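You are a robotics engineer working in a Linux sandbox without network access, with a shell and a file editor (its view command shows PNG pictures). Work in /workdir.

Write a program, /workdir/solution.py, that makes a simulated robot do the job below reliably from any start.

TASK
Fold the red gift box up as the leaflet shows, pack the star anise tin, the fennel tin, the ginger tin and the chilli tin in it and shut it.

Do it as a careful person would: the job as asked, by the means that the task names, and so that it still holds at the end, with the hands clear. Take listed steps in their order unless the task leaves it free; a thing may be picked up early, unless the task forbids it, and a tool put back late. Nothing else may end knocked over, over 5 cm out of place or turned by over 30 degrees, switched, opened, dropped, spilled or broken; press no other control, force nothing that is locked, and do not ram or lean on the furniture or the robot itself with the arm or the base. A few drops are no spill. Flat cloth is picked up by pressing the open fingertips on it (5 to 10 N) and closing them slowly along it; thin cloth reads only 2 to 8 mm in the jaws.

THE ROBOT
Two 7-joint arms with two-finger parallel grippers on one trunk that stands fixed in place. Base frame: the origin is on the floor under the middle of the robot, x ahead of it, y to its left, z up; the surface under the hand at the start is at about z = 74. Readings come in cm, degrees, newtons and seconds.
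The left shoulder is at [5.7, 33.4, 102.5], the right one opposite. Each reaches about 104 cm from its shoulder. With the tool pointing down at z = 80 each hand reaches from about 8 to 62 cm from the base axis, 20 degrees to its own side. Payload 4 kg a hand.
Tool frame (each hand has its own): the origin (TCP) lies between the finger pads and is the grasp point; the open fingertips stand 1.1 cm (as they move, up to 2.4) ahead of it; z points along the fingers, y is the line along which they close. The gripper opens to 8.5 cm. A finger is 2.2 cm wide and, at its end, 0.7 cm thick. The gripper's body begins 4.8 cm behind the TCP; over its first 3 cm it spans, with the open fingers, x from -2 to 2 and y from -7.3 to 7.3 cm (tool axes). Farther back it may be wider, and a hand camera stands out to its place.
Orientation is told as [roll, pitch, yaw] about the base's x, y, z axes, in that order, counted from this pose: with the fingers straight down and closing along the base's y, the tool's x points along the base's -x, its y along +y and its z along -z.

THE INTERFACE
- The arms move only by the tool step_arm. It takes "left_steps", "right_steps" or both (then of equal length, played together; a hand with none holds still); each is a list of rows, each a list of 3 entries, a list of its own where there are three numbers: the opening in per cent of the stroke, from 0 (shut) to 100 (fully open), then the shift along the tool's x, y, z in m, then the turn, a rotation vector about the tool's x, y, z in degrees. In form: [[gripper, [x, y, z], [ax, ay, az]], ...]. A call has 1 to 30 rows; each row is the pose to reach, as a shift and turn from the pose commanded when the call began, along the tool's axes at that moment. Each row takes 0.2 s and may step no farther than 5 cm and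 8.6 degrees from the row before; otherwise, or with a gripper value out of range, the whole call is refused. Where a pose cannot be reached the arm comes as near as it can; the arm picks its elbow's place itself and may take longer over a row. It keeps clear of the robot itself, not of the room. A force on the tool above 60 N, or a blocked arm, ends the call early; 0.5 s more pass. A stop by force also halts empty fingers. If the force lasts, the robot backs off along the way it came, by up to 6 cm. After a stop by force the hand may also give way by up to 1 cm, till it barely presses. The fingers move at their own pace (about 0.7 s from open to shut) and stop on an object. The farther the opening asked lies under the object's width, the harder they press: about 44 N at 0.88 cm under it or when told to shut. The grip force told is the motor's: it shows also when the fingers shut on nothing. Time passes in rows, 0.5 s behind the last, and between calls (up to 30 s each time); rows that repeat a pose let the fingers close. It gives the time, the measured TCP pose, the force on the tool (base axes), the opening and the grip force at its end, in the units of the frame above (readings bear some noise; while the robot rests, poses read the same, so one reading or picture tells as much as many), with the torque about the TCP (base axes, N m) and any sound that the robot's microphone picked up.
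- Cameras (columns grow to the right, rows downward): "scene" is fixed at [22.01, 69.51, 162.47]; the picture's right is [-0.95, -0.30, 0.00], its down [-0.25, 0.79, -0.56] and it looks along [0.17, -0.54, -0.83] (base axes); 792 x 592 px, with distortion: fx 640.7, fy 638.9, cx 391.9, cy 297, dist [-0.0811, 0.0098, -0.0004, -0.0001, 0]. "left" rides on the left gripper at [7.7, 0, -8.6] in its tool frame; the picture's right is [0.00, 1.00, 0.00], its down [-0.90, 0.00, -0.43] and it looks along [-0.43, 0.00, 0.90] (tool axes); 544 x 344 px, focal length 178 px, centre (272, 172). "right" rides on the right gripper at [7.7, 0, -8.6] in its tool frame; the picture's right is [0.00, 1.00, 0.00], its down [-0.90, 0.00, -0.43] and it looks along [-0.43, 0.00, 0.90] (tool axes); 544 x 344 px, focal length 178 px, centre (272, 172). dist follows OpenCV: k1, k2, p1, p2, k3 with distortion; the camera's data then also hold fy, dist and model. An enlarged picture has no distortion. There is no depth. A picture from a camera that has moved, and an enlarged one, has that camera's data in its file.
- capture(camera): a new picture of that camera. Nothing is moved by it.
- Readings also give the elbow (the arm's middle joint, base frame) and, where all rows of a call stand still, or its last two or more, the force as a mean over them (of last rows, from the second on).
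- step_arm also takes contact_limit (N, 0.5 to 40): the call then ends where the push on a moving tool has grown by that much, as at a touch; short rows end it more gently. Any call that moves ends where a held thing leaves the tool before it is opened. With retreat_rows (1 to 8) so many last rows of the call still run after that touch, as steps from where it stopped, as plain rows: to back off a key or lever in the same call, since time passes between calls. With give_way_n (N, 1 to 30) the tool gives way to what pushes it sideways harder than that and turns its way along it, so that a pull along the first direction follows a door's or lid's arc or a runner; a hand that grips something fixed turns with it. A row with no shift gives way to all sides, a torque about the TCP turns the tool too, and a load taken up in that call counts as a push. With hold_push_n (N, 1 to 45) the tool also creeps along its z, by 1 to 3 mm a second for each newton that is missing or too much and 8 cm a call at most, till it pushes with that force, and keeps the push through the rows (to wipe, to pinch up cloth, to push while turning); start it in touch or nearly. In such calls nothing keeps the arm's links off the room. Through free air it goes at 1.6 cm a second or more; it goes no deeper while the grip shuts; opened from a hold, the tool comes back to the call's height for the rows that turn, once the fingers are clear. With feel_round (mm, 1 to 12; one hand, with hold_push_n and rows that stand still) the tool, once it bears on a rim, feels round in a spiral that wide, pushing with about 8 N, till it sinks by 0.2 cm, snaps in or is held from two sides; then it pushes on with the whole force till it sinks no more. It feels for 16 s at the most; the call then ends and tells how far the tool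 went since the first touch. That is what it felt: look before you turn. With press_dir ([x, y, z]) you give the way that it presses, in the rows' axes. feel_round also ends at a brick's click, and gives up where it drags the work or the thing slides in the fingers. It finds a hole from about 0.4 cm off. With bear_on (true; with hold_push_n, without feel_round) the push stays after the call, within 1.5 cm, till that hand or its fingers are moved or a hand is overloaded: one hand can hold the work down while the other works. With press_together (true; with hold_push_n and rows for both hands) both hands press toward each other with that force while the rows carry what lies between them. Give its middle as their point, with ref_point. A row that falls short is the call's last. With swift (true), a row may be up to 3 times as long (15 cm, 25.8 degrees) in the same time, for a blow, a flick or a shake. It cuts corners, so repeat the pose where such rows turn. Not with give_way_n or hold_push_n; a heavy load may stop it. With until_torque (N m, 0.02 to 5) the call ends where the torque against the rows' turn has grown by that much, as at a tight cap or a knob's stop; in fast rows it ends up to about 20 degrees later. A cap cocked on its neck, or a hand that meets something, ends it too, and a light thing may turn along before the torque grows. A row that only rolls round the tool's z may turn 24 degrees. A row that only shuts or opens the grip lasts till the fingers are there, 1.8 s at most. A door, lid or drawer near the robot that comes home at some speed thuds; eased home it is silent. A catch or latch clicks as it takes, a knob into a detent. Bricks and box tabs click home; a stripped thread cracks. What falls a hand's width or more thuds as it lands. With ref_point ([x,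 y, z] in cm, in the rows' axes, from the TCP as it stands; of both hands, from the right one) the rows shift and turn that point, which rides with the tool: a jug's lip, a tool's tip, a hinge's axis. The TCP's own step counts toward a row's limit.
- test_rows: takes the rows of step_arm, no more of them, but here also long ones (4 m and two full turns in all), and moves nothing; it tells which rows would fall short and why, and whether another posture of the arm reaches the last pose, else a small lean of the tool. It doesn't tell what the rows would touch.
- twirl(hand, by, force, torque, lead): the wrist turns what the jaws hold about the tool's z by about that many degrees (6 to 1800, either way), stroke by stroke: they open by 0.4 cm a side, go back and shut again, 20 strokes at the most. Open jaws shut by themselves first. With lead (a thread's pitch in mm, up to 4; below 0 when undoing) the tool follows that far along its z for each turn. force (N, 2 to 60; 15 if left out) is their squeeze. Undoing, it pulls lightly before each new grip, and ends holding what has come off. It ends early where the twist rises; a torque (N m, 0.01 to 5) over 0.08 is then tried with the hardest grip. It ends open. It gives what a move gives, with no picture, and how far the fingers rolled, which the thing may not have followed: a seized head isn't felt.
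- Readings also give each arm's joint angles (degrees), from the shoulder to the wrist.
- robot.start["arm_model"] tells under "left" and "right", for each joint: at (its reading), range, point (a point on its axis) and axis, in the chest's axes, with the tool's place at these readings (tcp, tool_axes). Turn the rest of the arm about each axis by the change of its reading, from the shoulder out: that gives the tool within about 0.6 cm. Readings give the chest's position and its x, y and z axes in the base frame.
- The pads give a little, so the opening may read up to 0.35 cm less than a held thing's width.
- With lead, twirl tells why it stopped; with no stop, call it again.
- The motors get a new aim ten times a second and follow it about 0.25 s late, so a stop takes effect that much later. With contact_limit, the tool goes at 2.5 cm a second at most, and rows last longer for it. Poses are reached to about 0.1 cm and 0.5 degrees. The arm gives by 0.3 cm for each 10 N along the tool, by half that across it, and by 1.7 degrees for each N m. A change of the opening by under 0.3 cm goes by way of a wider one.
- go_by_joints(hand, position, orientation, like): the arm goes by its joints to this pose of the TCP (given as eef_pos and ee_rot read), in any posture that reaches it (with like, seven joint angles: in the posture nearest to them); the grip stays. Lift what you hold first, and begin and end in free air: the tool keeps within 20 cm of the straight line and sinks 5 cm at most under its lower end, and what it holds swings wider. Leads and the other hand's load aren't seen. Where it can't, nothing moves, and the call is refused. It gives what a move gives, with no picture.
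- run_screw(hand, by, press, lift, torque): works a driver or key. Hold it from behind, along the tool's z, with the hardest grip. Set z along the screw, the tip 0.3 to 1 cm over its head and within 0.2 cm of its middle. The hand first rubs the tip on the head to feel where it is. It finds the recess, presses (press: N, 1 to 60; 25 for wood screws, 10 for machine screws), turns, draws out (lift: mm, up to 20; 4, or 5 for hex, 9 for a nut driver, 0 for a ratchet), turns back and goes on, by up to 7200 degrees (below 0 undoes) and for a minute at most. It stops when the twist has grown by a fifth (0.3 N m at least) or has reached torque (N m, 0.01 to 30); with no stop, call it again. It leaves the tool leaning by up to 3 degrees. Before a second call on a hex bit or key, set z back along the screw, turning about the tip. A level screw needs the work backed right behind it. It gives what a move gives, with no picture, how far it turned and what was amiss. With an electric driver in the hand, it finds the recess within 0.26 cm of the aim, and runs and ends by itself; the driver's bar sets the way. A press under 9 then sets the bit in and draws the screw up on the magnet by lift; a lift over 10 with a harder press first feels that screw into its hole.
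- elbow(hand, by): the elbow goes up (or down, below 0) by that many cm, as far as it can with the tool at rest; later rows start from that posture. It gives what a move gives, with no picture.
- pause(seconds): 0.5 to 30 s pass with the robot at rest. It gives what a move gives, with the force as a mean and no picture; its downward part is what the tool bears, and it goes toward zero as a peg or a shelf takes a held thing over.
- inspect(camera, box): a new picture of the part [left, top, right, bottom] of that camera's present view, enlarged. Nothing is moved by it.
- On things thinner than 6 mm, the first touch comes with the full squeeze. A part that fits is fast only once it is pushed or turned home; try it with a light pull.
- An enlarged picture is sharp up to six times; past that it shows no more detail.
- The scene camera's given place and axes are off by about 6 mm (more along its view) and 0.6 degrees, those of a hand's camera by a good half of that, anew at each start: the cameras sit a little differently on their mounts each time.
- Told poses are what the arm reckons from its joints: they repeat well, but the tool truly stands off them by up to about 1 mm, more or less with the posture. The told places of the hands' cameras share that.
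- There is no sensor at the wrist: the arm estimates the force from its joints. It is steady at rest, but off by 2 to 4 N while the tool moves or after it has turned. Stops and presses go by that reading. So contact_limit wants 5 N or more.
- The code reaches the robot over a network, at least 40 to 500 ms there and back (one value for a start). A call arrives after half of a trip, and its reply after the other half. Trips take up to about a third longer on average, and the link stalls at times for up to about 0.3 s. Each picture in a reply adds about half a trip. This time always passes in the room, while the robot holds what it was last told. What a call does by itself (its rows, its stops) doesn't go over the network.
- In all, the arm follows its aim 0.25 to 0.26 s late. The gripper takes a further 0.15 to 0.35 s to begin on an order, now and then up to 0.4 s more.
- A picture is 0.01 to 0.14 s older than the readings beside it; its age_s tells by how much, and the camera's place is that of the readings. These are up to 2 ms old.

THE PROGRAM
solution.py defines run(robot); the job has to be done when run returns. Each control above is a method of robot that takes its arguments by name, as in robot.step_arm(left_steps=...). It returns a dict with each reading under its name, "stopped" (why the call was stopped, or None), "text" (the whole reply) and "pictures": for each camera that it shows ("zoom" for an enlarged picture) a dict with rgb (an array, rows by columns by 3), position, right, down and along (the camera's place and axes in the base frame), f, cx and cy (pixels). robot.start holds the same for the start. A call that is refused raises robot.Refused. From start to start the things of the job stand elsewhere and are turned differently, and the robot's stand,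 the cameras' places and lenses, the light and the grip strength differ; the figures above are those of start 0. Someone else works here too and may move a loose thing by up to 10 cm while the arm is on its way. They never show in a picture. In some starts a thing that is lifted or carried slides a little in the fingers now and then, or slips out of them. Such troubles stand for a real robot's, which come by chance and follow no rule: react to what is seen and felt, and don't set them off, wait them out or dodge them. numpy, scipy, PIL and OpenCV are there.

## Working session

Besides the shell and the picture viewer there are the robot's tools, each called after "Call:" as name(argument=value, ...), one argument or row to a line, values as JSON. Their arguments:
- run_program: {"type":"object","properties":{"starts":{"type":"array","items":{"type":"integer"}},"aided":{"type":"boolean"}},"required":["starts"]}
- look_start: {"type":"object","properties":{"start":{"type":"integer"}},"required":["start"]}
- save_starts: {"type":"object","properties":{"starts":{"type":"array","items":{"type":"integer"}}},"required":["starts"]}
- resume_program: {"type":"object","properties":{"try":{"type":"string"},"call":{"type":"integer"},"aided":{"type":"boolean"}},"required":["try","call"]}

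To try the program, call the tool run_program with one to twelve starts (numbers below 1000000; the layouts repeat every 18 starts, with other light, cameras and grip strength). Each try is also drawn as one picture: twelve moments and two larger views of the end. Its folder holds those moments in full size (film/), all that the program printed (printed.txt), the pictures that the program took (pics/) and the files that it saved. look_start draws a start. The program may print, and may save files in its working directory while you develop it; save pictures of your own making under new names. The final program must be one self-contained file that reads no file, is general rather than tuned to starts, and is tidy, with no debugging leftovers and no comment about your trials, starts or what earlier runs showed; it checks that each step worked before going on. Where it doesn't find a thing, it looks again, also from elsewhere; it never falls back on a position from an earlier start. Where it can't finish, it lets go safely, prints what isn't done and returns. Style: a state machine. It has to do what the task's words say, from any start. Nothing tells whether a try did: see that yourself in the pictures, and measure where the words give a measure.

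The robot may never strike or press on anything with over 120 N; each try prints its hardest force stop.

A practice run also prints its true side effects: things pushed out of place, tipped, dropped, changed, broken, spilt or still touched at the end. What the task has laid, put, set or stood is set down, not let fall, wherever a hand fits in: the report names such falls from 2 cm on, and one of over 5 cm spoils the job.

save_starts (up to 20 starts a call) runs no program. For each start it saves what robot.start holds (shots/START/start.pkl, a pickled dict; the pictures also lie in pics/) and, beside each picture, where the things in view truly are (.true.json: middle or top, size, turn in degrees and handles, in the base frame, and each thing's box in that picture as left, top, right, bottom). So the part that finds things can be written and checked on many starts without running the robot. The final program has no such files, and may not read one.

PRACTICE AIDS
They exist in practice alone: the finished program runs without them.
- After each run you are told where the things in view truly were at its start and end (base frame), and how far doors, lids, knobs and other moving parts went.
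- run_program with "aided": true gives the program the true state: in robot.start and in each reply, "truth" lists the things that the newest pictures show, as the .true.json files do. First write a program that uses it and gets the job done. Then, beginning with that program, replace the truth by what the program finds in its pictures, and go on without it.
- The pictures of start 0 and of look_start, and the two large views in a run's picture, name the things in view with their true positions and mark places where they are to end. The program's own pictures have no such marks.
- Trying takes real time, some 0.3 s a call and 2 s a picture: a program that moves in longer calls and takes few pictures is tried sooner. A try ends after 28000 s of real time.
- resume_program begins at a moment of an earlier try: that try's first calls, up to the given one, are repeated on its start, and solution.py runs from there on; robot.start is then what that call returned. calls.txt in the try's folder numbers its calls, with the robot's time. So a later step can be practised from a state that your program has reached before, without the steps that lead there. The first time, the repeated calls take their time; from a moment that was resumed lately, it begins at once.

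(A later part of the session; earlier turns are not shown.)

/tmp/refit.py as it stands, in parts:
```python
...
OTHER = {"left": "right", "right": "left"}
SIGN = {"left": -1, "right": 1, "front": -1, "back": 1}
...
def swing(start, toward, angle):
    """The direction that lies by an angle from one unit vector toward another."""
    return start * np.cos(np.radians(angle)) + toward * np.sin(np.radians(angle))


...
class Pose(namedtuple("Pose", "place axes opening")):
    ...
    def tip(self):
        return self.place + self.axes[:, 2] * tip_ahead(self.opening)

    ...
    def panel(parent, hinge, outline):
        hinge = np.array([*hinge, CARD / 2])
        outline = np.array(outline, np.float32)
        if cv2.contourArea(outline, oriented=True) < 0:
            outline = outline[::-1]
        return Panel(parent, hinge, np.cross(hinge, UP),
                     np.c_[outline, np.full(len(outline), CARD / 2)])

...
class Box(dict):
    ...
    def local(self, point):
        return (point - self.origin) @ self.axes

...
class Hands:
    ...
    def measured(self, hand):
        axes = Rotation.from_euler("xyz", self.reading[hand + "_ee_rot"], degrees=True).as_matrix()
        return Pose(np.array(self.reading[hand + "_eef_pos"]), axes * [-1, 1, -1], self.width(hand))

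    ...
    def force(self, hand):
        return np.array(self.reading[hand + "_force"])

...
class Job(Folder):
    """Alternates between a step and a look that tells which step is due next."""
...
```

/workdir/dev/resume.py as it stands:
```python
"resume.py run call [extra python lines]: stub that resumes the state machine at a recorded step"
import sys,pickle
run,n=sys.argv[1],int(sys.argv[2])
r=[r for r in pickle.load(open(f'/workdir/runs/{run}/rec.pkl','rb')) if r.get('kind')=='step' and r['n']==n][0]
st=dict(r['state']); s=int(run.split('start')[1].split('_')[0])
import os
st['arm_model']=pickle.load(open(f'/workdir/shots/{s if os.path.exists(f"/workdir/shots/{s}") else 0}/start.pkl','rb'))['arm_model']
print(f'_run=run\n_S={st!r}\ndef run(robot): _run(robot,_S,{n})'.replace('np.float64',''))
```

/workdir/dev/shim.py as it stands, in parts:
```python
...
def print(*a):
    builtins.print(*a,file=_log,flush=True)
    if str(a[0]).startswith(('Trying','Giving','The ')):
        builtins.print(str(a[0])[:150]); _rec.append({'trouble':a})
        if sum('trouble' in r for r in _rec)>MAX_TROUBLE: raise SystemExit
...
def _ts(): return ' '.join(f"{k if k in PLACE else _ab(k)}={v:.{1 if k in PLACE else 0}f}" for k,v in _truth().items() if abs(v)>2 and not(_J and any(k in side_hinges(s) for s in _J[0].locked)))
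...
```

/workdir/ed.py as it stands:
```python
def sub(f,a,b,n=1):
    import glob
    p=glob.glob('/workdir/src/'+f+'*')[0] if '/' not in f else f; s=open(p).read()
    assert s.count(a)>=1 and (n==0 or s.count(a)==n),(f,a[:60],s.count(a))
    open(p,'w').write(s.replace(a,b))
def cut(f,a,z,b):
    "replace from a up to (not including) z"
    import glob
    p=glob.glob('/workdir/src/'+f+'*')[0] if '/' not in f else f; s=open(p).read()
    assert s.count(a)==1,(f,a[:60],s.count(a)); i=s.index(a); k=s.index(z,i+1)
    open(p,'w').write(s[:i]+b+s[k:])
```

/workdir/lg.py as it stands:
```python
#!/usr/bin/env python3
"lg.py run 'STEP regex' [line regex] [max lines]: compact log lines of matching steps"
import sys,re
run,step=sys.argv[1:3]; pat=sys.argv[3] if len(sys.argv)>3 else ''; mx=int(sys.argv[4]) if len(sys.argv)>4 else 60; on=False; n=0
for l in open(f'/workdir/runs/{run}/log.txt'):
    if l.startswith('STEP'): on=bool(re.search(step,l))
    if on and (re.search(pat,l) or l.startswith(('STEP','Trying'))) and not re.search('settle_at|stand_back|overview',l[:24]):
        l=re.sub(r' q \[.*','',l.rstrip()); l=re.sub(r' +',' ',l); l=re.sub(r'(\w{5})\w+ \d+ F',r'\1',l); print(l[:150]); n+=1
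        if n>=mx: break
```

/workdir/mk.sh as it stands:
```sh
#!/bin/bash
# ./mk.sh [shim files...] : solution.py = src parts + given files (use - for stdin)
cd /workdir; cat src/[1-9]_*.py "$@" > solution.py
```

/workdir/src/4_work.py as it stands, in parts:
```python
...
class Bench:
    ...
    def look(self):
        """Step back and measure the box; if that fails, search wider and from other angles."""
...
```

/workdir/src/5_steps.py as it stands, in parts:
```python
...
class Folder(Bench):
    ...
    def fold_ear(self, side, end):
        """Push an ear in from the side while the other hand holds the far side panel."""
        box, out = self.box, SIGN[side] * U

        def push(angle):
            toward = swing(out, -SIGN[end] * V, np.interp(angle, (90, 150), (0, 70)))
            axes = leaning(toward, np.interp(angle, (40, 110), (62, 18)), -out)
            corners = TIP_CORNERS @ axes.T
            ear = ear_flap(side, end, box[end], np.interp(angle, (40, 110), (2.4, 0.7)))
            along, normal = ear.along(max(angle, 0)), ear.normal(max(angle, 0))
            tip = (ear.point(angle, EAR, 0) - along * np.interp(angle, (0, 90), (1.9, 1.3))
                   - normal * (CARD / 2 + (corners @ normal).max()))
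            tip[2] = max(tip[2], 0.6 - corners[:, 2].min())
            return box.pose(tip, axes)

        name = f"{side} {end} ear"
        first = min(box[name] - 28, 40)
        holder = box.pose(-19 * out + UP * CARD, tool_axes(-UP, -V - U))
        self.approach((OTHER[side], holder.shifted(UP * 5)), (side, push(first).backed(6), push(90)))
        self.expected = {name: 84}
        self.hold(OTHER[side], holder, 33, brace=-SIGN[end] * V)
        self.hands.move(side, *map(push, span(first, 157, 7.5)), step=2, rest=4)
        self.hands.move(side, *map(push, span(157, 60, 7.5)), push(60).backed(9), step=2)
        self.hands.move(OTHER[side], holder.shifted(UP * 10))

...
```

Call:
resume_program(
  try="069_start204",
  call=132,
  aided=true,
)

```text
start 204: the program ran to its end; ended at 719 s after 137 calls; force stops 0; side effects: none; picture: runs/072_start204/film.png
truly, at the start (base frame, cm): red gift box middle [31.2, 26.7, 74.1], turned -91.0 degrees; star anise tin middle [42.8, -4.3, 76.0], turned -35.0 degrees; red gift box inside top [31.6, 26.7, 74.3], turned -91.0 degrees; fennel tin middle [35.0, -3.7, 76.0], turned -10.0 degrees; ginger tin middle [42.2, -12.1, 76.0], turned 15.0 degrees; chilli tin middle [34.4, -11.5, 76.0], turned 40.0 degrees; red gift box lid middle [49.4, 26.5, 74.1], turned to -0.0 degrees (shut 90.0, open 0.0); spice tray middle [38.6, -7.9, 74.6], turned -5.0 degrees; red gift box back wall middle [40.4, 26.6, 74.1], turned to -0.0 degrees (shut 90.0, open 0.0); red gift box left lid wing middle [49.6, 37.9, 74.1], turned to 0.0 degrees (shut 90.0, open 0.0); red gift box tuck flap middle [58.1, 26.4, 74.1], turned to -0.0 degrees (shut 90.0, open 0.0); red gift box left back ear middle [40.4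, 39.3, 74.1], turned to 0.0 degrees (shut 90.0, open 0.0); red gift box right lid wing middle [49.4, 15.0, 74.1], turned to 0.0 degrees (shut 90.0, open 0.0); red gift box right back ear middle [40.1, 13.8, 74.1], turned to 0.0 degrees (shut 90.0, open 0.0); red gift box left outer wall middle [31.3, 40.1, 74.1], turned to 0.0 degrees (shut 90.0, open 0.0); red t-shirt middle [63.8, -28.3, 78.8], its own corners (two of the hem, then the upper outer ends) [[73.2, -27.4, 74.7], [62.8, -30.2, 74.6], [71.9, -15.3, 75.6], [70.7, -34.2, 74.5]], the middle of its top edge [52.8, -25.0, 74.9], 12% lying open
truly, at the end (base frame, cm): red gift box middle [43.0, 29.6, 74.2], turned -90.0 degrees; star anise tin middle [42.8, -4.3, 76.0], turned -35.0 degrees; red gift box inside top [43.4, 29.6, 74.3], turned -90.0 degrees; fennel tin middle [35.0, -3.7, 76.0], turned -10.0 degrees; ginger tin middle [42.2, -12.1, 76.0], turned 15.0 degrees; chilli tin middle [34.4, -11.5, 76.0], turned 40.0 degrees; red gift box left lid wing middle [54.7, 41.0, 85.0], turned to 0.4 degrees (shut 90.0, open 0.0); red gift box right lid wing middle [54.7, 18.1, 85.0], turned to 0.5 degrees (shut 90.0, open 0.0); red gift box left front ear middle [39.5, 40.0, 77.1], turned to 81.1 degrees (shut 90.0, open 0.0); red gift box left back ear middle [48.1, 39.8, 78.0], turned to 84.5 degrees (shut 90.0, open 0.0); red gift box right front ear middle [39.5, 19.1, 77.1], turned to 80.3 degrees (shut 90.0, open 0.0); red gift box left inner wall middle [43.0, 49.7, 74.1], turned to 0.8 degrees (shut 90.0, open 0.0); red gift box left wall top middle [43.0, 46.4, 74.2], turned to -0.9 degrees (shut 90.0, open 0.0); red gift box right back ear middle [48.0, 19.5, 78.0], turned to 87.5 degrees (shut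 90.0, open 0.0); red gift box left outer wall middle [43.0, 43.0, 74.2], turned to 0.1 degrees (shut 90.0, open 0.0); red gift box right inner wall middle [42.9, 9.5, 74.2], turned to 0.5 degrees (shut 90.0, open 0.0)
truly, parts that move: red gift box lid turns from 90 (shut) to 0 (open) degrees: -0 at the start, -0.2 to -0 on the way, -0.2 at the end; red gift box back wall turns from 90 (shut) to 0 (open) degrees: -0 at the start, -0 to 64.8 on the way, 62.7 at the end; red gift box left lid wing turns from 90 (shut) to 0 (open) degrees: 0 at the start, 0 to 0.4 on the way, 0.4 at the end; red gift box tuck flap turns from 90 (shut) to 0 (open) degrees: -0 at the start, -0 to -0 on the way, -0 at the end; red gift box left back ear turns from 90 (shut) to 0 (open) degrees: 0 at the start, 0 to 155.1 on the way, 84.5 at the end; red gift box right lid wing turns from 90 (shut) to 0 (open) degrees: 0 at the start, 0 to 0.5 on the way, 0.5 at the end; red gift box right back ear turns from 90 (shut) to 0 (open) degrees: 0 at the start, -0.8 to 158.5 on the way, 87.5 at the end; red gift box left outer wall turns from 90 (shut) to 0 (open) degrees: 0 at the start, -14 to 0.3 on the way, 0.1 at the end
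```

```bash
cd /workdir && cp dev/final_b.py solution.py; ./lg.py 072_start204 'EAR' 'press|finish' 24 | cut -c1-130
```

```text
STEP EAR left front call 140 t 372.6
 . 147 s r press 458 F [-8 -8 32] w 0.0 22.4 lfe=-43 rfe=-43 x=43.1 y=29.9 yaw=-90.0 
 . 148 s r press 458 F [-2 -2 32] w 0.0 22.3 lfe=-43 rfe=-43 x=43.1 y=29.9 yaw=-90.0 
 . 149 s r press 458 F [-2 -2 33] w 0.0 22.5 lfe=-43 rfe=-43 x=43.1 y=29.9 yaw=-90.0 
 . 150 s r press 458 F [ 0 0 31] w 0.0 22.1 lfe=-43 rfe=-43 x=43.1 y=29.9 yaw=-90.0 
 finish 159 share 0.89 miss 60/57482 err [0.24 0.15 0.14] lfe:74/4 | lfe=4 rfe=-43 x=47.0 y=28.5 yaw=-102.7
 finish 159 share 0.90 miss 69/57186 err [0.25 0.15 0.12] | lfe=4 rfe=-43 x=47.0 y=28.5 yaw=-102.7
STEP EAR left front call 172 t 457.4
 . 179 s r press 458 F [-8 -8 32] w 0.0 22.4 lfe=4 rfe=-43 x=43.1 y=29.8 yaw=-90.0 
 . 180 s r press 458 F [-4 -3 33] w 0.0 22.1 lfe=4 rfe=-43 x=43.1 y=29.8 yaw=-90.0 
 . 181 s r press 458 F [-1 -2 34] w 0.0 21.4 lfe=4 rfe=-43 x=43.1 y=29.8 yaw=-90.0 
 . 182 s r press 458 F [ 0 -1 33] w 0.0 22.0 lfe=4 rfe=-43 x=43.1 y=29.8 yaw=-90.0 
 finish 191 share 0.83 miss 78/77126 err [0.24 0.17 0.09] | lfe=72 rfe=-43 x=44.7 y=28.0 yaw=-94.6
 finish 191 share 0.79 miss 81/76819 err [0.24 0.19 0.07] lfe:101/72 | lfe=72 rfe=-43 x=44.7 y=28.0 yaw=-94.6
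STEP EAR left front call 204 t 538.3
 . 211 s r press 458 F [-7 -8 33] w 0.0 22.2 lfe=72 lbe=4 rfe=-43 x=43.1 y=29.8 yaw=-90.0 
 . 212 s r press 458 F [-3 -2 33] w 0.0 22.3 lfe=72 lbe=4 rfe=-43 x=43.1 y=29.8 yaw=-90.0 
 . 213 s r press 458 F [ 0 -1 32] w 0.0 21.8 lfe=72 lbe=4 rfe=-43 x=43.1 y=29.8 yaw=-90.0 
 finish 221 share 0.82 miss 72/86072 err [ 0.23 0.15 -0.15] | lfe=81 rfe=-43 x=43.0 y=29.7 yaw=-90.0
STEP EAR left back call 221 t 584.3
 . 228 s r press 458 F [-7 -8 32] w 0.0 21.9 lbe=4 rfe=-43 x=43.0 y=29.7 yaw=-90.0 
 . 229 s r press 458 F [-3 -4 31] w 0.0 21.8 lbe=4 rfe=-43 x=43.0 y=29.7 yaw=-90.0 
 . 230 s r press 458 F [-3 -2 33] w 0.0 22.0 lbe=4 rfe=-43 x=43.0 y=29.7 yaw=-90.0 
 . 231 s r press 458 F [ 0 1 32] w 0.0 22.6 lbe=4 rfe=-43 x=43.0 y=29.7 yaw=-90.0 
```

```bash
cd /workdir
cat > dev/earstub.py <<'E'
STOP_AFTER='SIDE_WALL'
def jr(j):
    j.look(); mv=j.hands.move
    def slow(h,*P,**k):
        if len(P)<20 or k.get('rest')!=4: return mv(h,*P,**k)
        for p in P[:22]:
            mv(h,p,step=2); m=j.hands.measured(h); j.robot.capture(camera='right')
            print('PUSH',j.box.local(p.tip()),j.box.local(m.tip())-j.box.local(p.tip()),'F',(j.hands.force(h)@j.box.axes).round(),'H',(j.hands.force(OTHER[h])@j.box.axes).round(),_ts())
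        raise SystemExit
    j.hands.move=slow; j.fold_ear('left','front')
Job.run=jr
E
(python3 dev/resume.py 070_start204 136; cat dev/earstub.py) | ./mk.sh dev/shim.py -
```

```text
(no output)
```

Call:
resume_program(
  try="069_start204",
  call=132,
  aided=true,
)

```text
start 204: the program ran to its end; ended at 420 s after 58 calls; force stops 0; side effects: gift box left front ear is still touched; gift box right inner is still touched; picture: runs/073_start204/film.png
truly, at the start (base frame, cm): red gift box middle [31.2, 26.7, 74.1], turned -91.0 degrees; star anise tin middle [42.8, -4.3, 76.0], turned -35.0 degrees; red gift box inside top [31.6, 26.7, 74.3], turned -91.0 degrees; fennel tin middle [35.0, -3.7, 76.0], turned -10.0 degrees; ginger tin middle [42.2, -12.1, 76.0], turned 15.0 degrees; chilli tin middle [34.4, -11.5, 76.0], turned 40.0 degrees; red gift box lid middle [49.4, 26.5, 74.1], turned to -0.0 degrees (shut 90.0, open 0.0); spice tray middle [38.6, -7.9, 74.6], turned -5.0 degrees; red gift box back wall middle [40.4, 26.6, 74.1], turned to -0.0 degrees (shut 90.0, open 0.0); red gift box left lid wing middle [49.6, 37.9, 74.1], turned to 0.0 degrees (shut 90.0, open 0.0); red gift box tuck flap middle [58.1, 26.4, 74.1], turned to -0.0 degrees (shut 90.0, open 0.0); red gift box left back ear middle [40.4, 39.3, 74.1], turned to 0.0 degrees (shut 90.0, open 0.0); red gift box right lid wing middle [49.4, 15.0, 74.1], turned to 0.0 degrees (shut 90.0, open 0.0); red gift box right back ear middle [40.1, 13.8, 74.1], turned to 0.0 degrees (shut 90.0, open 0.0); red gift box left outer wall middle [31.3, 40.1, 74.1], turned to 0.0 degrees (shut 90.0, open 0.0); red t-shirt middle [63.8, -28.3, 78.8], its own corners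 (two of the hem, then the upper outer ends) [[73.2, -27.4, 74.7], [62.8, -30.2, 74.6], [71.9, -15.3, 75.6], [70.7, -34.2, 74.5]], the middle of its top edge [52.8, -25.0, 74.9], 12% lying open
truly, at the end (base frame, cm): red gift box middle [45.4, 29.3, 74.4], turned -97.0 degrees; star anise tin middle [42.8, -4.3, 76.0], turned -35.0 degrees; red gift box inside top [45.8, 29.3, 74.6], turned -97.0 degrees; fennel tin middle [35.0, -3.7, 76.0], turned -10.0 degrees; ginger tin middle [42.2, -12.1, 76.0], turned 15.0 degrees; chilli tin middle [34.4, -11.5, 76.0], turned 40.0 degrees; red gift box left front ear middle [42.8, 42.1, 77.2], turned to 29.0 degrees (shut 90.0, open 0.0); red gift box right inner wall middle [43.0, 9.4, 74.1], turned to 1.0 degrees (shut 90.0, open 0.0); red gift box right wall top middle [43.4, 12.7, 74.1], turned to -0.9 degrees (shut 90.0, open 0.0); red gift box right outer wall middle [43.8, 16.0, 74.1], turned to 1.5 degrees (shut 90.0, open 0.0); red gift box left outer wall middle [47.0, 42.6, 74.4], turned to -6.2 degrees (shut 90.0, open 0.0); red gift box left wall top middle [47.4, 46.0, 74.2], turned to 3.4 degrees (shut 90.0, open 0.0); red gift box left inner wall middle [47.8, 49.3, 74.2], turned to 1.5 degrees (shut 90.0, open 0.0); red gift box right back ear middle [51.5, 15.7, 76.6], turned to -0.8 degrees (shut 90.0, open 0.0); red gift box right front ear middle [36.8, 18.2, 77.4], turned to -42.8 degrees (shut 90.0, open 0.0); red gift box left back ear middle [54.3, 41.0, 77.4], turned to 4.9 degrees (shut 90.0, open 0.0)
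truly, parts that move: red gift box lid turns from 90 (shut) to 0 (open) degrees: -0 at the start, -0 to -0 on the way, -0 at the end; red gift box back wall turns from 90 (shut) to 0 (open) degrees: -0 at the start, -0 to 60.6 on the way, 60.6 at the end; red gift box left lid wing turns from 90 (shut) to 0 (open) degrees: 0 at the start, 0 to 0.4 on the way, 0.4 at the end; red gift box tuck flap turns from 90 (shut) to 0 (open) degrees: -0 at the start, -0 to -0 on the way, -0 at the end; red gift box left back ear turns from 90 (shut) to 0 (open) degrees: 0 at the start, 0 to 5 on the way, 4.9 at the end; red gift box right lid wing turns from 90 (shut) to 0 (open) degrees: 0 at the start, 0 to 0.5 on the way, 0.5 at the end; red gift box right back ear turns from 90 (shut) to 0 (open) degrees: 0 at the start, -0.8 to 0 on the way, -0.8 at the end; red gift box left outer wall turns from 90 (shut) to 0 (open) degrees: 0 at the start, -10.4 to 0.1 on the way, -6.2 at the end
```

```bash
cd /workdir && cp dev/final_b.py solution.py; grep PUSH runs/073_start204/log.txt | sed -E 's/ +/ /g; s/ (B|rfe|lbe)=[-0-9]+//g' | cut -c6-150; cat /tmp/refit.out | tr '\n' '|'
```

```text
[ -9.85 -12.77 3.12] [-0.01 -0.03 0.01] F [-1. 2. 1.] H [ 1. -1. 32.] F=96 lfe=-43 x=43.1 y=29.9 yaw=-90.0
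[-10.52 -12.5 3.1 ] [-0.04 0.03 0.04] F [1. 2. 2.] H [ 1. -1. 32.] F=96 lfe=-43 x=43.1 y=29.9 yaw=-90.0
[-11.15 -12.15 3.07] [-0.02 -0.06 0.09] F [1. 1. 1.] H [ 1. -1. 32.] F=96 lfe=-43 x=43.1 y=29.9 yaw=-90.0
[-11.73 -11.72 3.03] [-0.04 0.04 0.08] F [1. 1. 1.] H [ 1. -1. 32.] F=96 lfe=-43 x=43.1 y=29.9 yaw=-90.0
[-12.25 -11.22 2.99] [-0. -0.02 0.03] F [-0. 1. 1.] H [ 1. -1. 31.] F=96 lfe=-42 x=43.1 y=29.9 yaw=-90.0
[-12.7 -10.66 2.94] [-0.04 0.04 0.07] F [2. 2. 0.] H [ 1. -1. 32.] F=96 lfe=-34 x=43.1 y=29.9 yaw=-90.0
[-13.08 -10.04 2.89] [0.01 0.01 0.05] F [0. 1. 0.] H [ 1. -1. 32.] F=96 lfe=-27 x=43.1 y=29.9 yaw=-90.0
[-13.37 -9.38 2.83] [-0.04 0.01 0.04] F [-0. 0. 1.] H [ 1. -2. 32.] F=96 lfe=-20 x=43.1 y=29.9 yaw=-90.0
[-13.58 -8.69 2.77] [0.01 0.03 0.04] F [1. 0. 0.] H [ 1. -2. 31.] F=96 lfe=-12 x=43.1 y=29.9 yaw=-90.0
[-13.69 -7.98 2.71] [0.03 0.01 0.02] F [-1. 0. 0.] H [ 0. -2. 31.] lfe=-6 x=43.1 y=29.9 yaw=-90.0
[-13.78 -7.28 2.65] [-0.02 -0.02 0.01] F [-1. 1. 2.] H [ 0. -2. 32.] x=43.1 y=29.9 yaw=-90.0
[-13.95 -6.64 2.6 ] [0.02 0.03 0.01] F [0. 1. 1.] H [ 0. -1. 32.] lfe=9 x=43.1 y=29.9 yaw=-90.0
[-14.04 -6.08 2.55] [-0.05 -0.01 0.05] F [0. 1. 0.] H [-0. -1. 32.] lfe=14 x=43.1 y=29.9 yaw=-90.0
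[-14.04 -5.49 2.5 ] [-0.04 -0.01 0.03] F [ 0. -1. 1.] H [-0. -2. 31.] lfe=20 x=43.1 y=29.9 yaw=-90.0
[-13.96 -4.89 2.45] [-0.05 -0.05 0.05] F [-0. -3. 2.] H [ 0. -1. 32.] lfe=24 lo=-3 lt=2 x=43.1 y=29.9 yaw=-90.5
[-13.77 -4.29 2.4 ] [-0.18 -0.16 0.13] F [-3. -3. 3.] H [-0. -1. 32.] lfe=25 lo=-5 lt=3 x=43.3 y=29.9 yaw=-90.6
[-13.53 -3.77 2.2 ] [-0.33 -0.07 0.25] F [-5. -4. 5.] H [-0. 0. 31.] lfe=26 lo=-7 lt=4 x=43.5 y=29.8 yaw=-91.5
[-13.29 -3.34 1.99] [-0.46 -0.11 0.28] F [-7. -4. 9.] H [ 1. -0. 32.] lfe=27 lo=-9 lt=6 ro=2 x=43.7 y=29.8 yaw=-92.3
[-12.97 -2.93 1.77] [-0.54 -0.1 0.3 ] F [-10. -3. 7.] H [ 2. 0. 33.] lfe=28 lo=-10 lt=7 ro=2 x=44.1 y=29.7 yaw=-92.9
[-12.59 -2.55 1.56] [-0.44 -0.02 0.17] F [-8. -3. 5.] H [ 4. 0. 34.] lfe=27 lo=-9 lt=5 x=44.7 y=29.5 yaw=-94.6
[-12.15 -2.22 1.35] [-0.66 -0.01 0.18] F [-10. -3. 7.] H [ 4. 1. 34.] lfe=27 lo=-8 lt=5 x=45.0 y=29.4 yaw=-95.7
[-11.63 -1.94 1.23] [-0.6 -0.1 0.15] F [-11. -3. 5.] H [ 6. 2. 34.] lfe=29 lo=-6 lt=3 x=45.4 y=29.3 yaw=-96.9
064_start36 |064_start37 |064_start38 |064_start40 |064_start41 |064_start42 |064_start43 |064_start45 |064_start46 |064_start48 |064_start52 |064_start53 |068_start111 |068_start116 |070_start203 |070_start204 314 BAD|
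```

```bash
cd /workdir; python3 - <<'E'
from ed import *
sub('5','''        box, out = self.box, SIGN[side] * U

        def push(angle):
            toward = swing(out, -SIGN[end] * V''','''        box, out = self.box, SIGN[side] * U
        # A front ear is stroked upward at first, or its lower edge would dig into the side panel.
        heights = {"front": ((0, 65, 120), (1.4, 2.7, 0.7)), "back": ((40, 110), (2.4, 0.7))}[end]

        def push(angle):
            toward = swing(out, -SIGN[end] * V''')
sub('5','np.interp(angle, (40, 110), (2.4, 0.7)))','np.interp(angle, *heights))')
E
sed -i "s/for p in P\[:22\]:/mv(h,*P[:9],step=2)\n        for p in P[9:]:/; s/camera='right'/camera='scene'/" dev/earstub.py
(python3 dev/resume.py 070_start204 136; cat dev/earstub.py) | ./mk.sh dev/shim.py -
```

```text
(no output)
```

Call:
resume_program(
  try="069_start204",
  call=132,
  aided=true,
)

```text
start 204: the program ran to its end; ended at 425 s after 60 calls; force stops 0; side effects: gift box right inner is still touched; gift box left front ear is still touched; picture: runs/074_start204/film.png
truly, at the start (base frame, cm): red gift box middle [31.2, 26.7, 74.1], turned -91.0 degrees; star anise tin middle [42.8, -4.3, 76.0], turned -35.0 degrees; red gift box inside top [31.6, 26.7, 74.3], turned -91.0 degrees; fennel tin middle [35.0, -3.7, 76.0], turned -10.0 degrees; ginger tin middle [42.2, -12.1, 76.0], turned 15.0 degrees; chilli tin middle [34.4, -11.5, 76.0], turned 40.0 degrees; red gift box lid middle [49.4, 26.5, 74.1], turned to -0.0 degrees (shut 90.0, open 0.0); spice tray middle [38.6, -7.9, 74.6], turned -5.0 degrees; red gift box back wall middle [40.4, 26.6, 74.1], turned to -0.0 degrees (shut 90.0, open 0.0); red gift box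 left lid wing middle [49.6, 37.9, 74.1], turned to 0.0 degrees (shut 90.0, open 0.0); red gift box tuck flap middle [58.1, 26.4, 74.1], turned to -0.0 degrees (shut 90.0, open 0.0); red gift box left back ear middle [40.4, 39.3, 74.1], turned to 0.0 degrees (shut 90.0, open 0.0); red gift box right lid wing middle [49.4, 15.0, 74.1], turned to 0.0 degrees (shut 90.0, open 0.0); red gift box right back ear middle [40.1, 13.8, 74.1], turned to 0.0 degrees (shut 90.0, open 0.0); red gift box left outer wall middle [31.3, 40.1, 74.1], turned to 0.0 degrees (shut 90.0, open 0.0); red t-shirt middle [63.8, -28.3, 78.8], its own corners (two of the hem, then the upper outer ends) [[73.2, -27.4, 74.7], [62.8, -30.2, 74.6], [71.9, -15.3, 75.6], [70.7, -34.2, 74.5]], the middle of its top edge [52.8, -25.0, 74.9], 12% lying open
truly, at the end (base frame, cm): red gift box middle [43.2, 29.9, 74.2], turned -90.0 degrees; star anise tin middle [42.8, -4.3, 76.0], turned -35.0 degrees; red gift box inside top [43.6, 29.9, 74.3], turned -90.0 degrees; fennel tin middle [35.0, -3.7, 76.0], turned -10.0 degrees; ginger tin middle [42.2, -12.1, 76.0], turned 15.0 degrees; chilli tin middle [34.4, -11.5, 76.0], turned 40.0 degrees; red gift box left front ear middle [38.4, 37.5, 77.1], turned to 149.6 degrees (shut 90.0, open 0.0); red gift box right inner wall middle [43.0, 9.7, 74.1], turned to 1.0 degrees (shut 90.0, open 0.0); red gift box right wall top middle [43.0, 13.1, 74.1], turned to -0.9 degrees (shut 90.0, open 0.0); red gift box right outer wall middle [43.1, 16.5, 74.1], turned to -0.0 degrees (shut 90.0, open 0.0); red gift box left outer wall middle [43.3, 43.3, 74.2], turned to -0.0 degrees (shut 90.0, open 0.0); red gift box front wall middle [36.9, 29.9, 77.2], turned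 to 88.3 degrees (shut 90.0, open 0.0); red gift box right back ear middle [50.7, 17.1, 76.7], turned to -0.8 degrees (shut 90.0, open 0.0); red gift box left wall top middle [43.3, 46.6, 74.2], turned to 1.1 degrees (shut 90.0, open 0.0); red gift box right front ear middle [35.0, 17.9, 77.0], turned to -42.8 degrees (shut 90.0, open 0.0); red gift box left back ear middle [50.6, 42.5, 76.8], turned to 4.9 degrees (shut 90.0, open 0.0)
truly, parts that move: red gift box lid turns from 90 (shut) to 0 (open) degrees: -0 at the start, -0 to -0 on the way, -0 at the end; red gift box back wall turns from 90 (shut) to 0 (open) degrees: -0 at the start, -0 to 60.6 on the way, 60.6 at the end; red gift box left lid wing turns from 90 (shut) to 0 (open) degrees: 0 at the start, 0 to 0.4 on the way, 0.4 at the end; red gift box tuck flap turns from 90 (shut) to 0 (open) degrees: -0 at the start, -0 to -0 on the way, -0 at the end; red gift box left back ear turns from 90 (shut) to 0 (open) degrees: 0 at the start, 0 to 5 on the way, 4.9 at the end; red gift box right lid wing turns from 90 (shut) to 0 (open) degrees: 0 at the start, 0 to 0.5 on the way, 0.5 at the end; red gift box right back ear turns from 90 (shut) to 0 (open) degrees: 0 at the start, -0.8 to 0 on the way, -0.8 at the end; red gift box left outer wall turns from 90 (shut) to 0 (open) degrees: 0 at the start, -3 to 0.1 on the way, -0 at the end
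```

```bash
cd /workdir && cp dev/final_b.py solution.py; grep PUSH runs/074_start204/log.txt | sed -E 's/ +/ /g; s/ (B|rfe|lbe)=[-0-9]+//g; s/\] \[[^]]*\] F/] F/; s/ H \[[^]]*\]//' | cut -c6-150; cat /tmp/wrong.out | tr '\n' '|'; grep -E "finish 31[0-9]" runs/070_start204/log.txt | cut -c1-130
```

```text
[-13.69 -8.06 1.72] F [0. 1. 2.] lfe=-5 x=43.1 y=29.9 yaw=-90.0
[-13.78 -7.36 1.7 ] F [ 0. -0. 1.] lfe=2 x=43.1 y=29.9 yaw=-90.0
[-13.95 -6.71 1.79] F [1. 1. 1.] lfe=8 x=43.1 y=29.9 yaw=-90.0
[-14.04 -6.13 1.89] F [ 0. -0. 2.] lfe=15 x=43.1 y=29.9 yaw=-90.0
[-14.04 -5.53 1.99] F [0. 0. 1.] lfe=21 x=43.1 y=29.9 yaw=-90.0
[-13.96 -4.92 2.08] F [ 1. -1. 1.] lfe=28 x=43.1 y=29.9 yaw=-90.5
[-13.77 -4.31 2.18] F [-1. -2. 1.] lfe=35 x=43.1 y=29.9 yaw=-90.5
[-13.53 -3.77 2.28] F [-0. 1. 0.] lfe=42 lo=-3 x=43.1 y=29.9 yaw=-90.5
[-13.29 -3.31 2.39] F [-2. -0. 1.] lfe=49 lo=-3 x=43.2 y=29.9 yaw=-90.5
[-12.97 -2.87 2.5 ] F [-0. 1. -0.] lfe=57 lo=-2 x=43.2 y=29.9 yaw=-90.5
[-12.59 -2.48 2.42] F [-1. 2. 1.] lfe=66 x=43.2 y=29.9 yaw=-90.5
[-12.14 -2.15 2.13] F [-1. -0. 1.] lfe=73 x=43.2 y=29.9 yaw=-90.5
[-11.63 -1.88 1.83] F [-1. 2. 1.] lfe=80 x=43.2 y=29.9 yaw=-90.5
[-11.07 -1.69 1.55] F [-0. 1. 0.] lfe=89 x=43.2 y=29.9 yaw=-90.5
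[-10.62 -1.59 1.27] F [-0. 1. 2.] lfe=95 x=43.2 y=29.9 yaw=-90.5
[-10.15 -1.54 1.06] F [-2. 3. 2.] lfe=102 x=43.2 y=29.9 yaw=-90.5
[-9.66 -1.54 1.01] F [-1. 2. 1.] lfe=108 x=43.2 y=29.9 yaw=-90.5
[-9.16 -1.6 1.01] F [-1. 2. 2.] lfe=115 x=43.2 y=29.9 yaw=-90.5
[-8.64 -1.7 1.01] F [-2. 3. 0.] F=90 lfe=122 x=43.2 y=29.9 yaw=-90.5
[-8.12 -1.88 0.99] F [-2. 2. 0.] F=90 lfe=128 x=43.2 y=29.9 yaw=-90.5
[-7.6 -2.15 0.97] F [-1. 2. 1.] F=90 lfe=135 x=43.2 y=29.9 yaw=-90.5
[-7.1 -2.5 0.94] F [-2. 2. 1.] F=90 lfe=142 x=43.2 y=29.9 yaw=-90.5
[-6.65 -2.95 0.93] F [-2. 3. 2.] F=88 lfe=150 x=43.2 y=29.9 yaw=-90.5
064_start37 6 |064_start36 6 |064_start40 6 |064_start38 6 |064_start42 6 |064_start41 6 |064_start45 6 |064_start43 6 |064_start46 6 |064_start48 6 |064_start53 6 |064_start52 6 |068_start111 3 |068_start116 3 |  finish 314 share 0.47 miss 4/93218 err [0.19 0.24 0.08] lt:90/94 lw:91/88 | lw=88 x=44.0 y=15.5 yaw=-90.0 
  finish 314 share 0.46 miss 3/93056 err [0.19 0.25 0.07] lt:90/94 lw:91/88 | lw=88 x=44.0 y=15.5 yaw=-90.0 
  finish 318 share 0.70 miss 0/22943 err [0.24 0.18 0.04] lt:90/94 | lw=88 x=44.0 y=15.5 yaw=-90.0 
  finish 318 share 0.68 miss 0/23531 err [0.24 0.23 0.01] lt:90/94 | lw=88 x=44.0 y=15.5 yaw=-90.0 
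```

```bash
cd /workdir && ls && cat mk.sh && md5sum solution.py dev/final_b.py && wc -l src/*.py
```

```text
dev
ed.py
lg.py
log.txt
mk.sh
off.sh
pics
rect.py
runs
sheet.py
shots
solution.py
src
start0
summ.py
summ2.py
#!/bin/bash
# ./mk.sh [shim files...] : solution.py = src parts + given files (use - for stdin)
cd /workdir; cat src/[1-9]_*.py "$@" > solution.py
93e7ee8ce1524e96787f44c8fbe3c99b  solution.py
93e7ee8ce1524e96787f44c8fbe3c99b  dev/final_b.py
  313 src/1_model.py
  209 src/2_hands.py
  322 src/3_eyes.py
  223 src/4_work.py
  529 src/5_steps.py
  101 src/6_job.py
 1697 total
```

```bash
cd /workdir && (python3 dev/resume.py 070_start204 136; printf "STOP_AFTER='SIDE_WALL'\n_jr=Job.run\ndef jr(j): j.look(); _jr(j)\nJob.run=jr\n") | ./mk.sh dev/shim.py - && tail -20 solution.py | cut -c1-200 && diff <(cat src/[1-9]_*.py) dev/final_b.py
```

```text
        for h in HANDS:
            if j.hands.aim[h].opening<.1: j.hands.aim[h]=j.hands.aim[h].opened(0.)
    def wrapd(st,f):
        def g(*a):
            if st is not State.LOOK:
                print('STEP',st.name,*a,'call',_n[0],'t',j.hands.reading['time_s']); _rec.append(dict(kind='step',step=st.name,args=a,n=_n[0],state=_state(j)))
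                if st.name in (STOP_AFTER or '').split(): raise SystemExit
            f(*a)
        return g
    j.actions={st:wrapd(st,f) for st,f in j.actions.items()}
    try: j.run()
    except SystemExit: pass
    finally: print('END',_ts(),_tins(),'real',round(time.time()-t0),'cpu',round(time.process_time())); pickle.dump(_rec,open('rec.pkl','wb'))
_run=run
_S={'box': {'front': 95.30485176063294, 'back': 60.83336722500686, 'lid': 0.0, 'tuck': 0.0, 'left front ear': -44.666951533099024, 'left back ear': 6.21678597866117, 'left outer': 0.0, 'left top': 0.0
def run(robot): _run(robot,_S,136)
STOP_AFTER='SIDE_WALL'
_jr=Job.run
def jr(j): j.look(); _jr(j)
Job.run=jr
993c993,994
<         def finish(box):
---
>         def finish(guess):
>             box = scan(misfit, guess, coarse + fine + recheck)[1]
1000,1006c1001
<         seeds = [shifted, guesses[0]][:1 + (shifted != guesses[0])]
<         _, box, share = min((finish(scan(misfit, seed, coarse + fine)[1]) for seed in seeds), key=first_item)
< 
<         # The small flaps can only be judged once the walls that they hang on are fitted.
<         checked = scan(misfit, box, recheck)[1]
<         if checked != box:
<             _, box, share = finish(checked)
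---
>         _, box, share = min(map(finish, [shifted, guesses[0]][:1 + (shifted != guesses[0])]), key=first_item)
1251,1252d1245
<         # A front ear is stroked upward at first, or its lower edge would dig into the side panel.
<         heights = {"front": ((0, 65, 120), (1.4, 2.7, 0.7)), "back": ((40, 110), (2.4, 0.7))}[end]
1258c1251
<             ear = ear_flap(side, end, box[end], np.interp(angle, *heights))
---
>             ear = ear_flap(side, end, box[end], np.interp(angle, (40, 110), (2.4, 0.7)))
1270c1263
<         self.hold(OTHER[side], holder, 33, brace=-SIGN[end] * V)
---
>         self.hold(OTHER[side], holder, 25)
```

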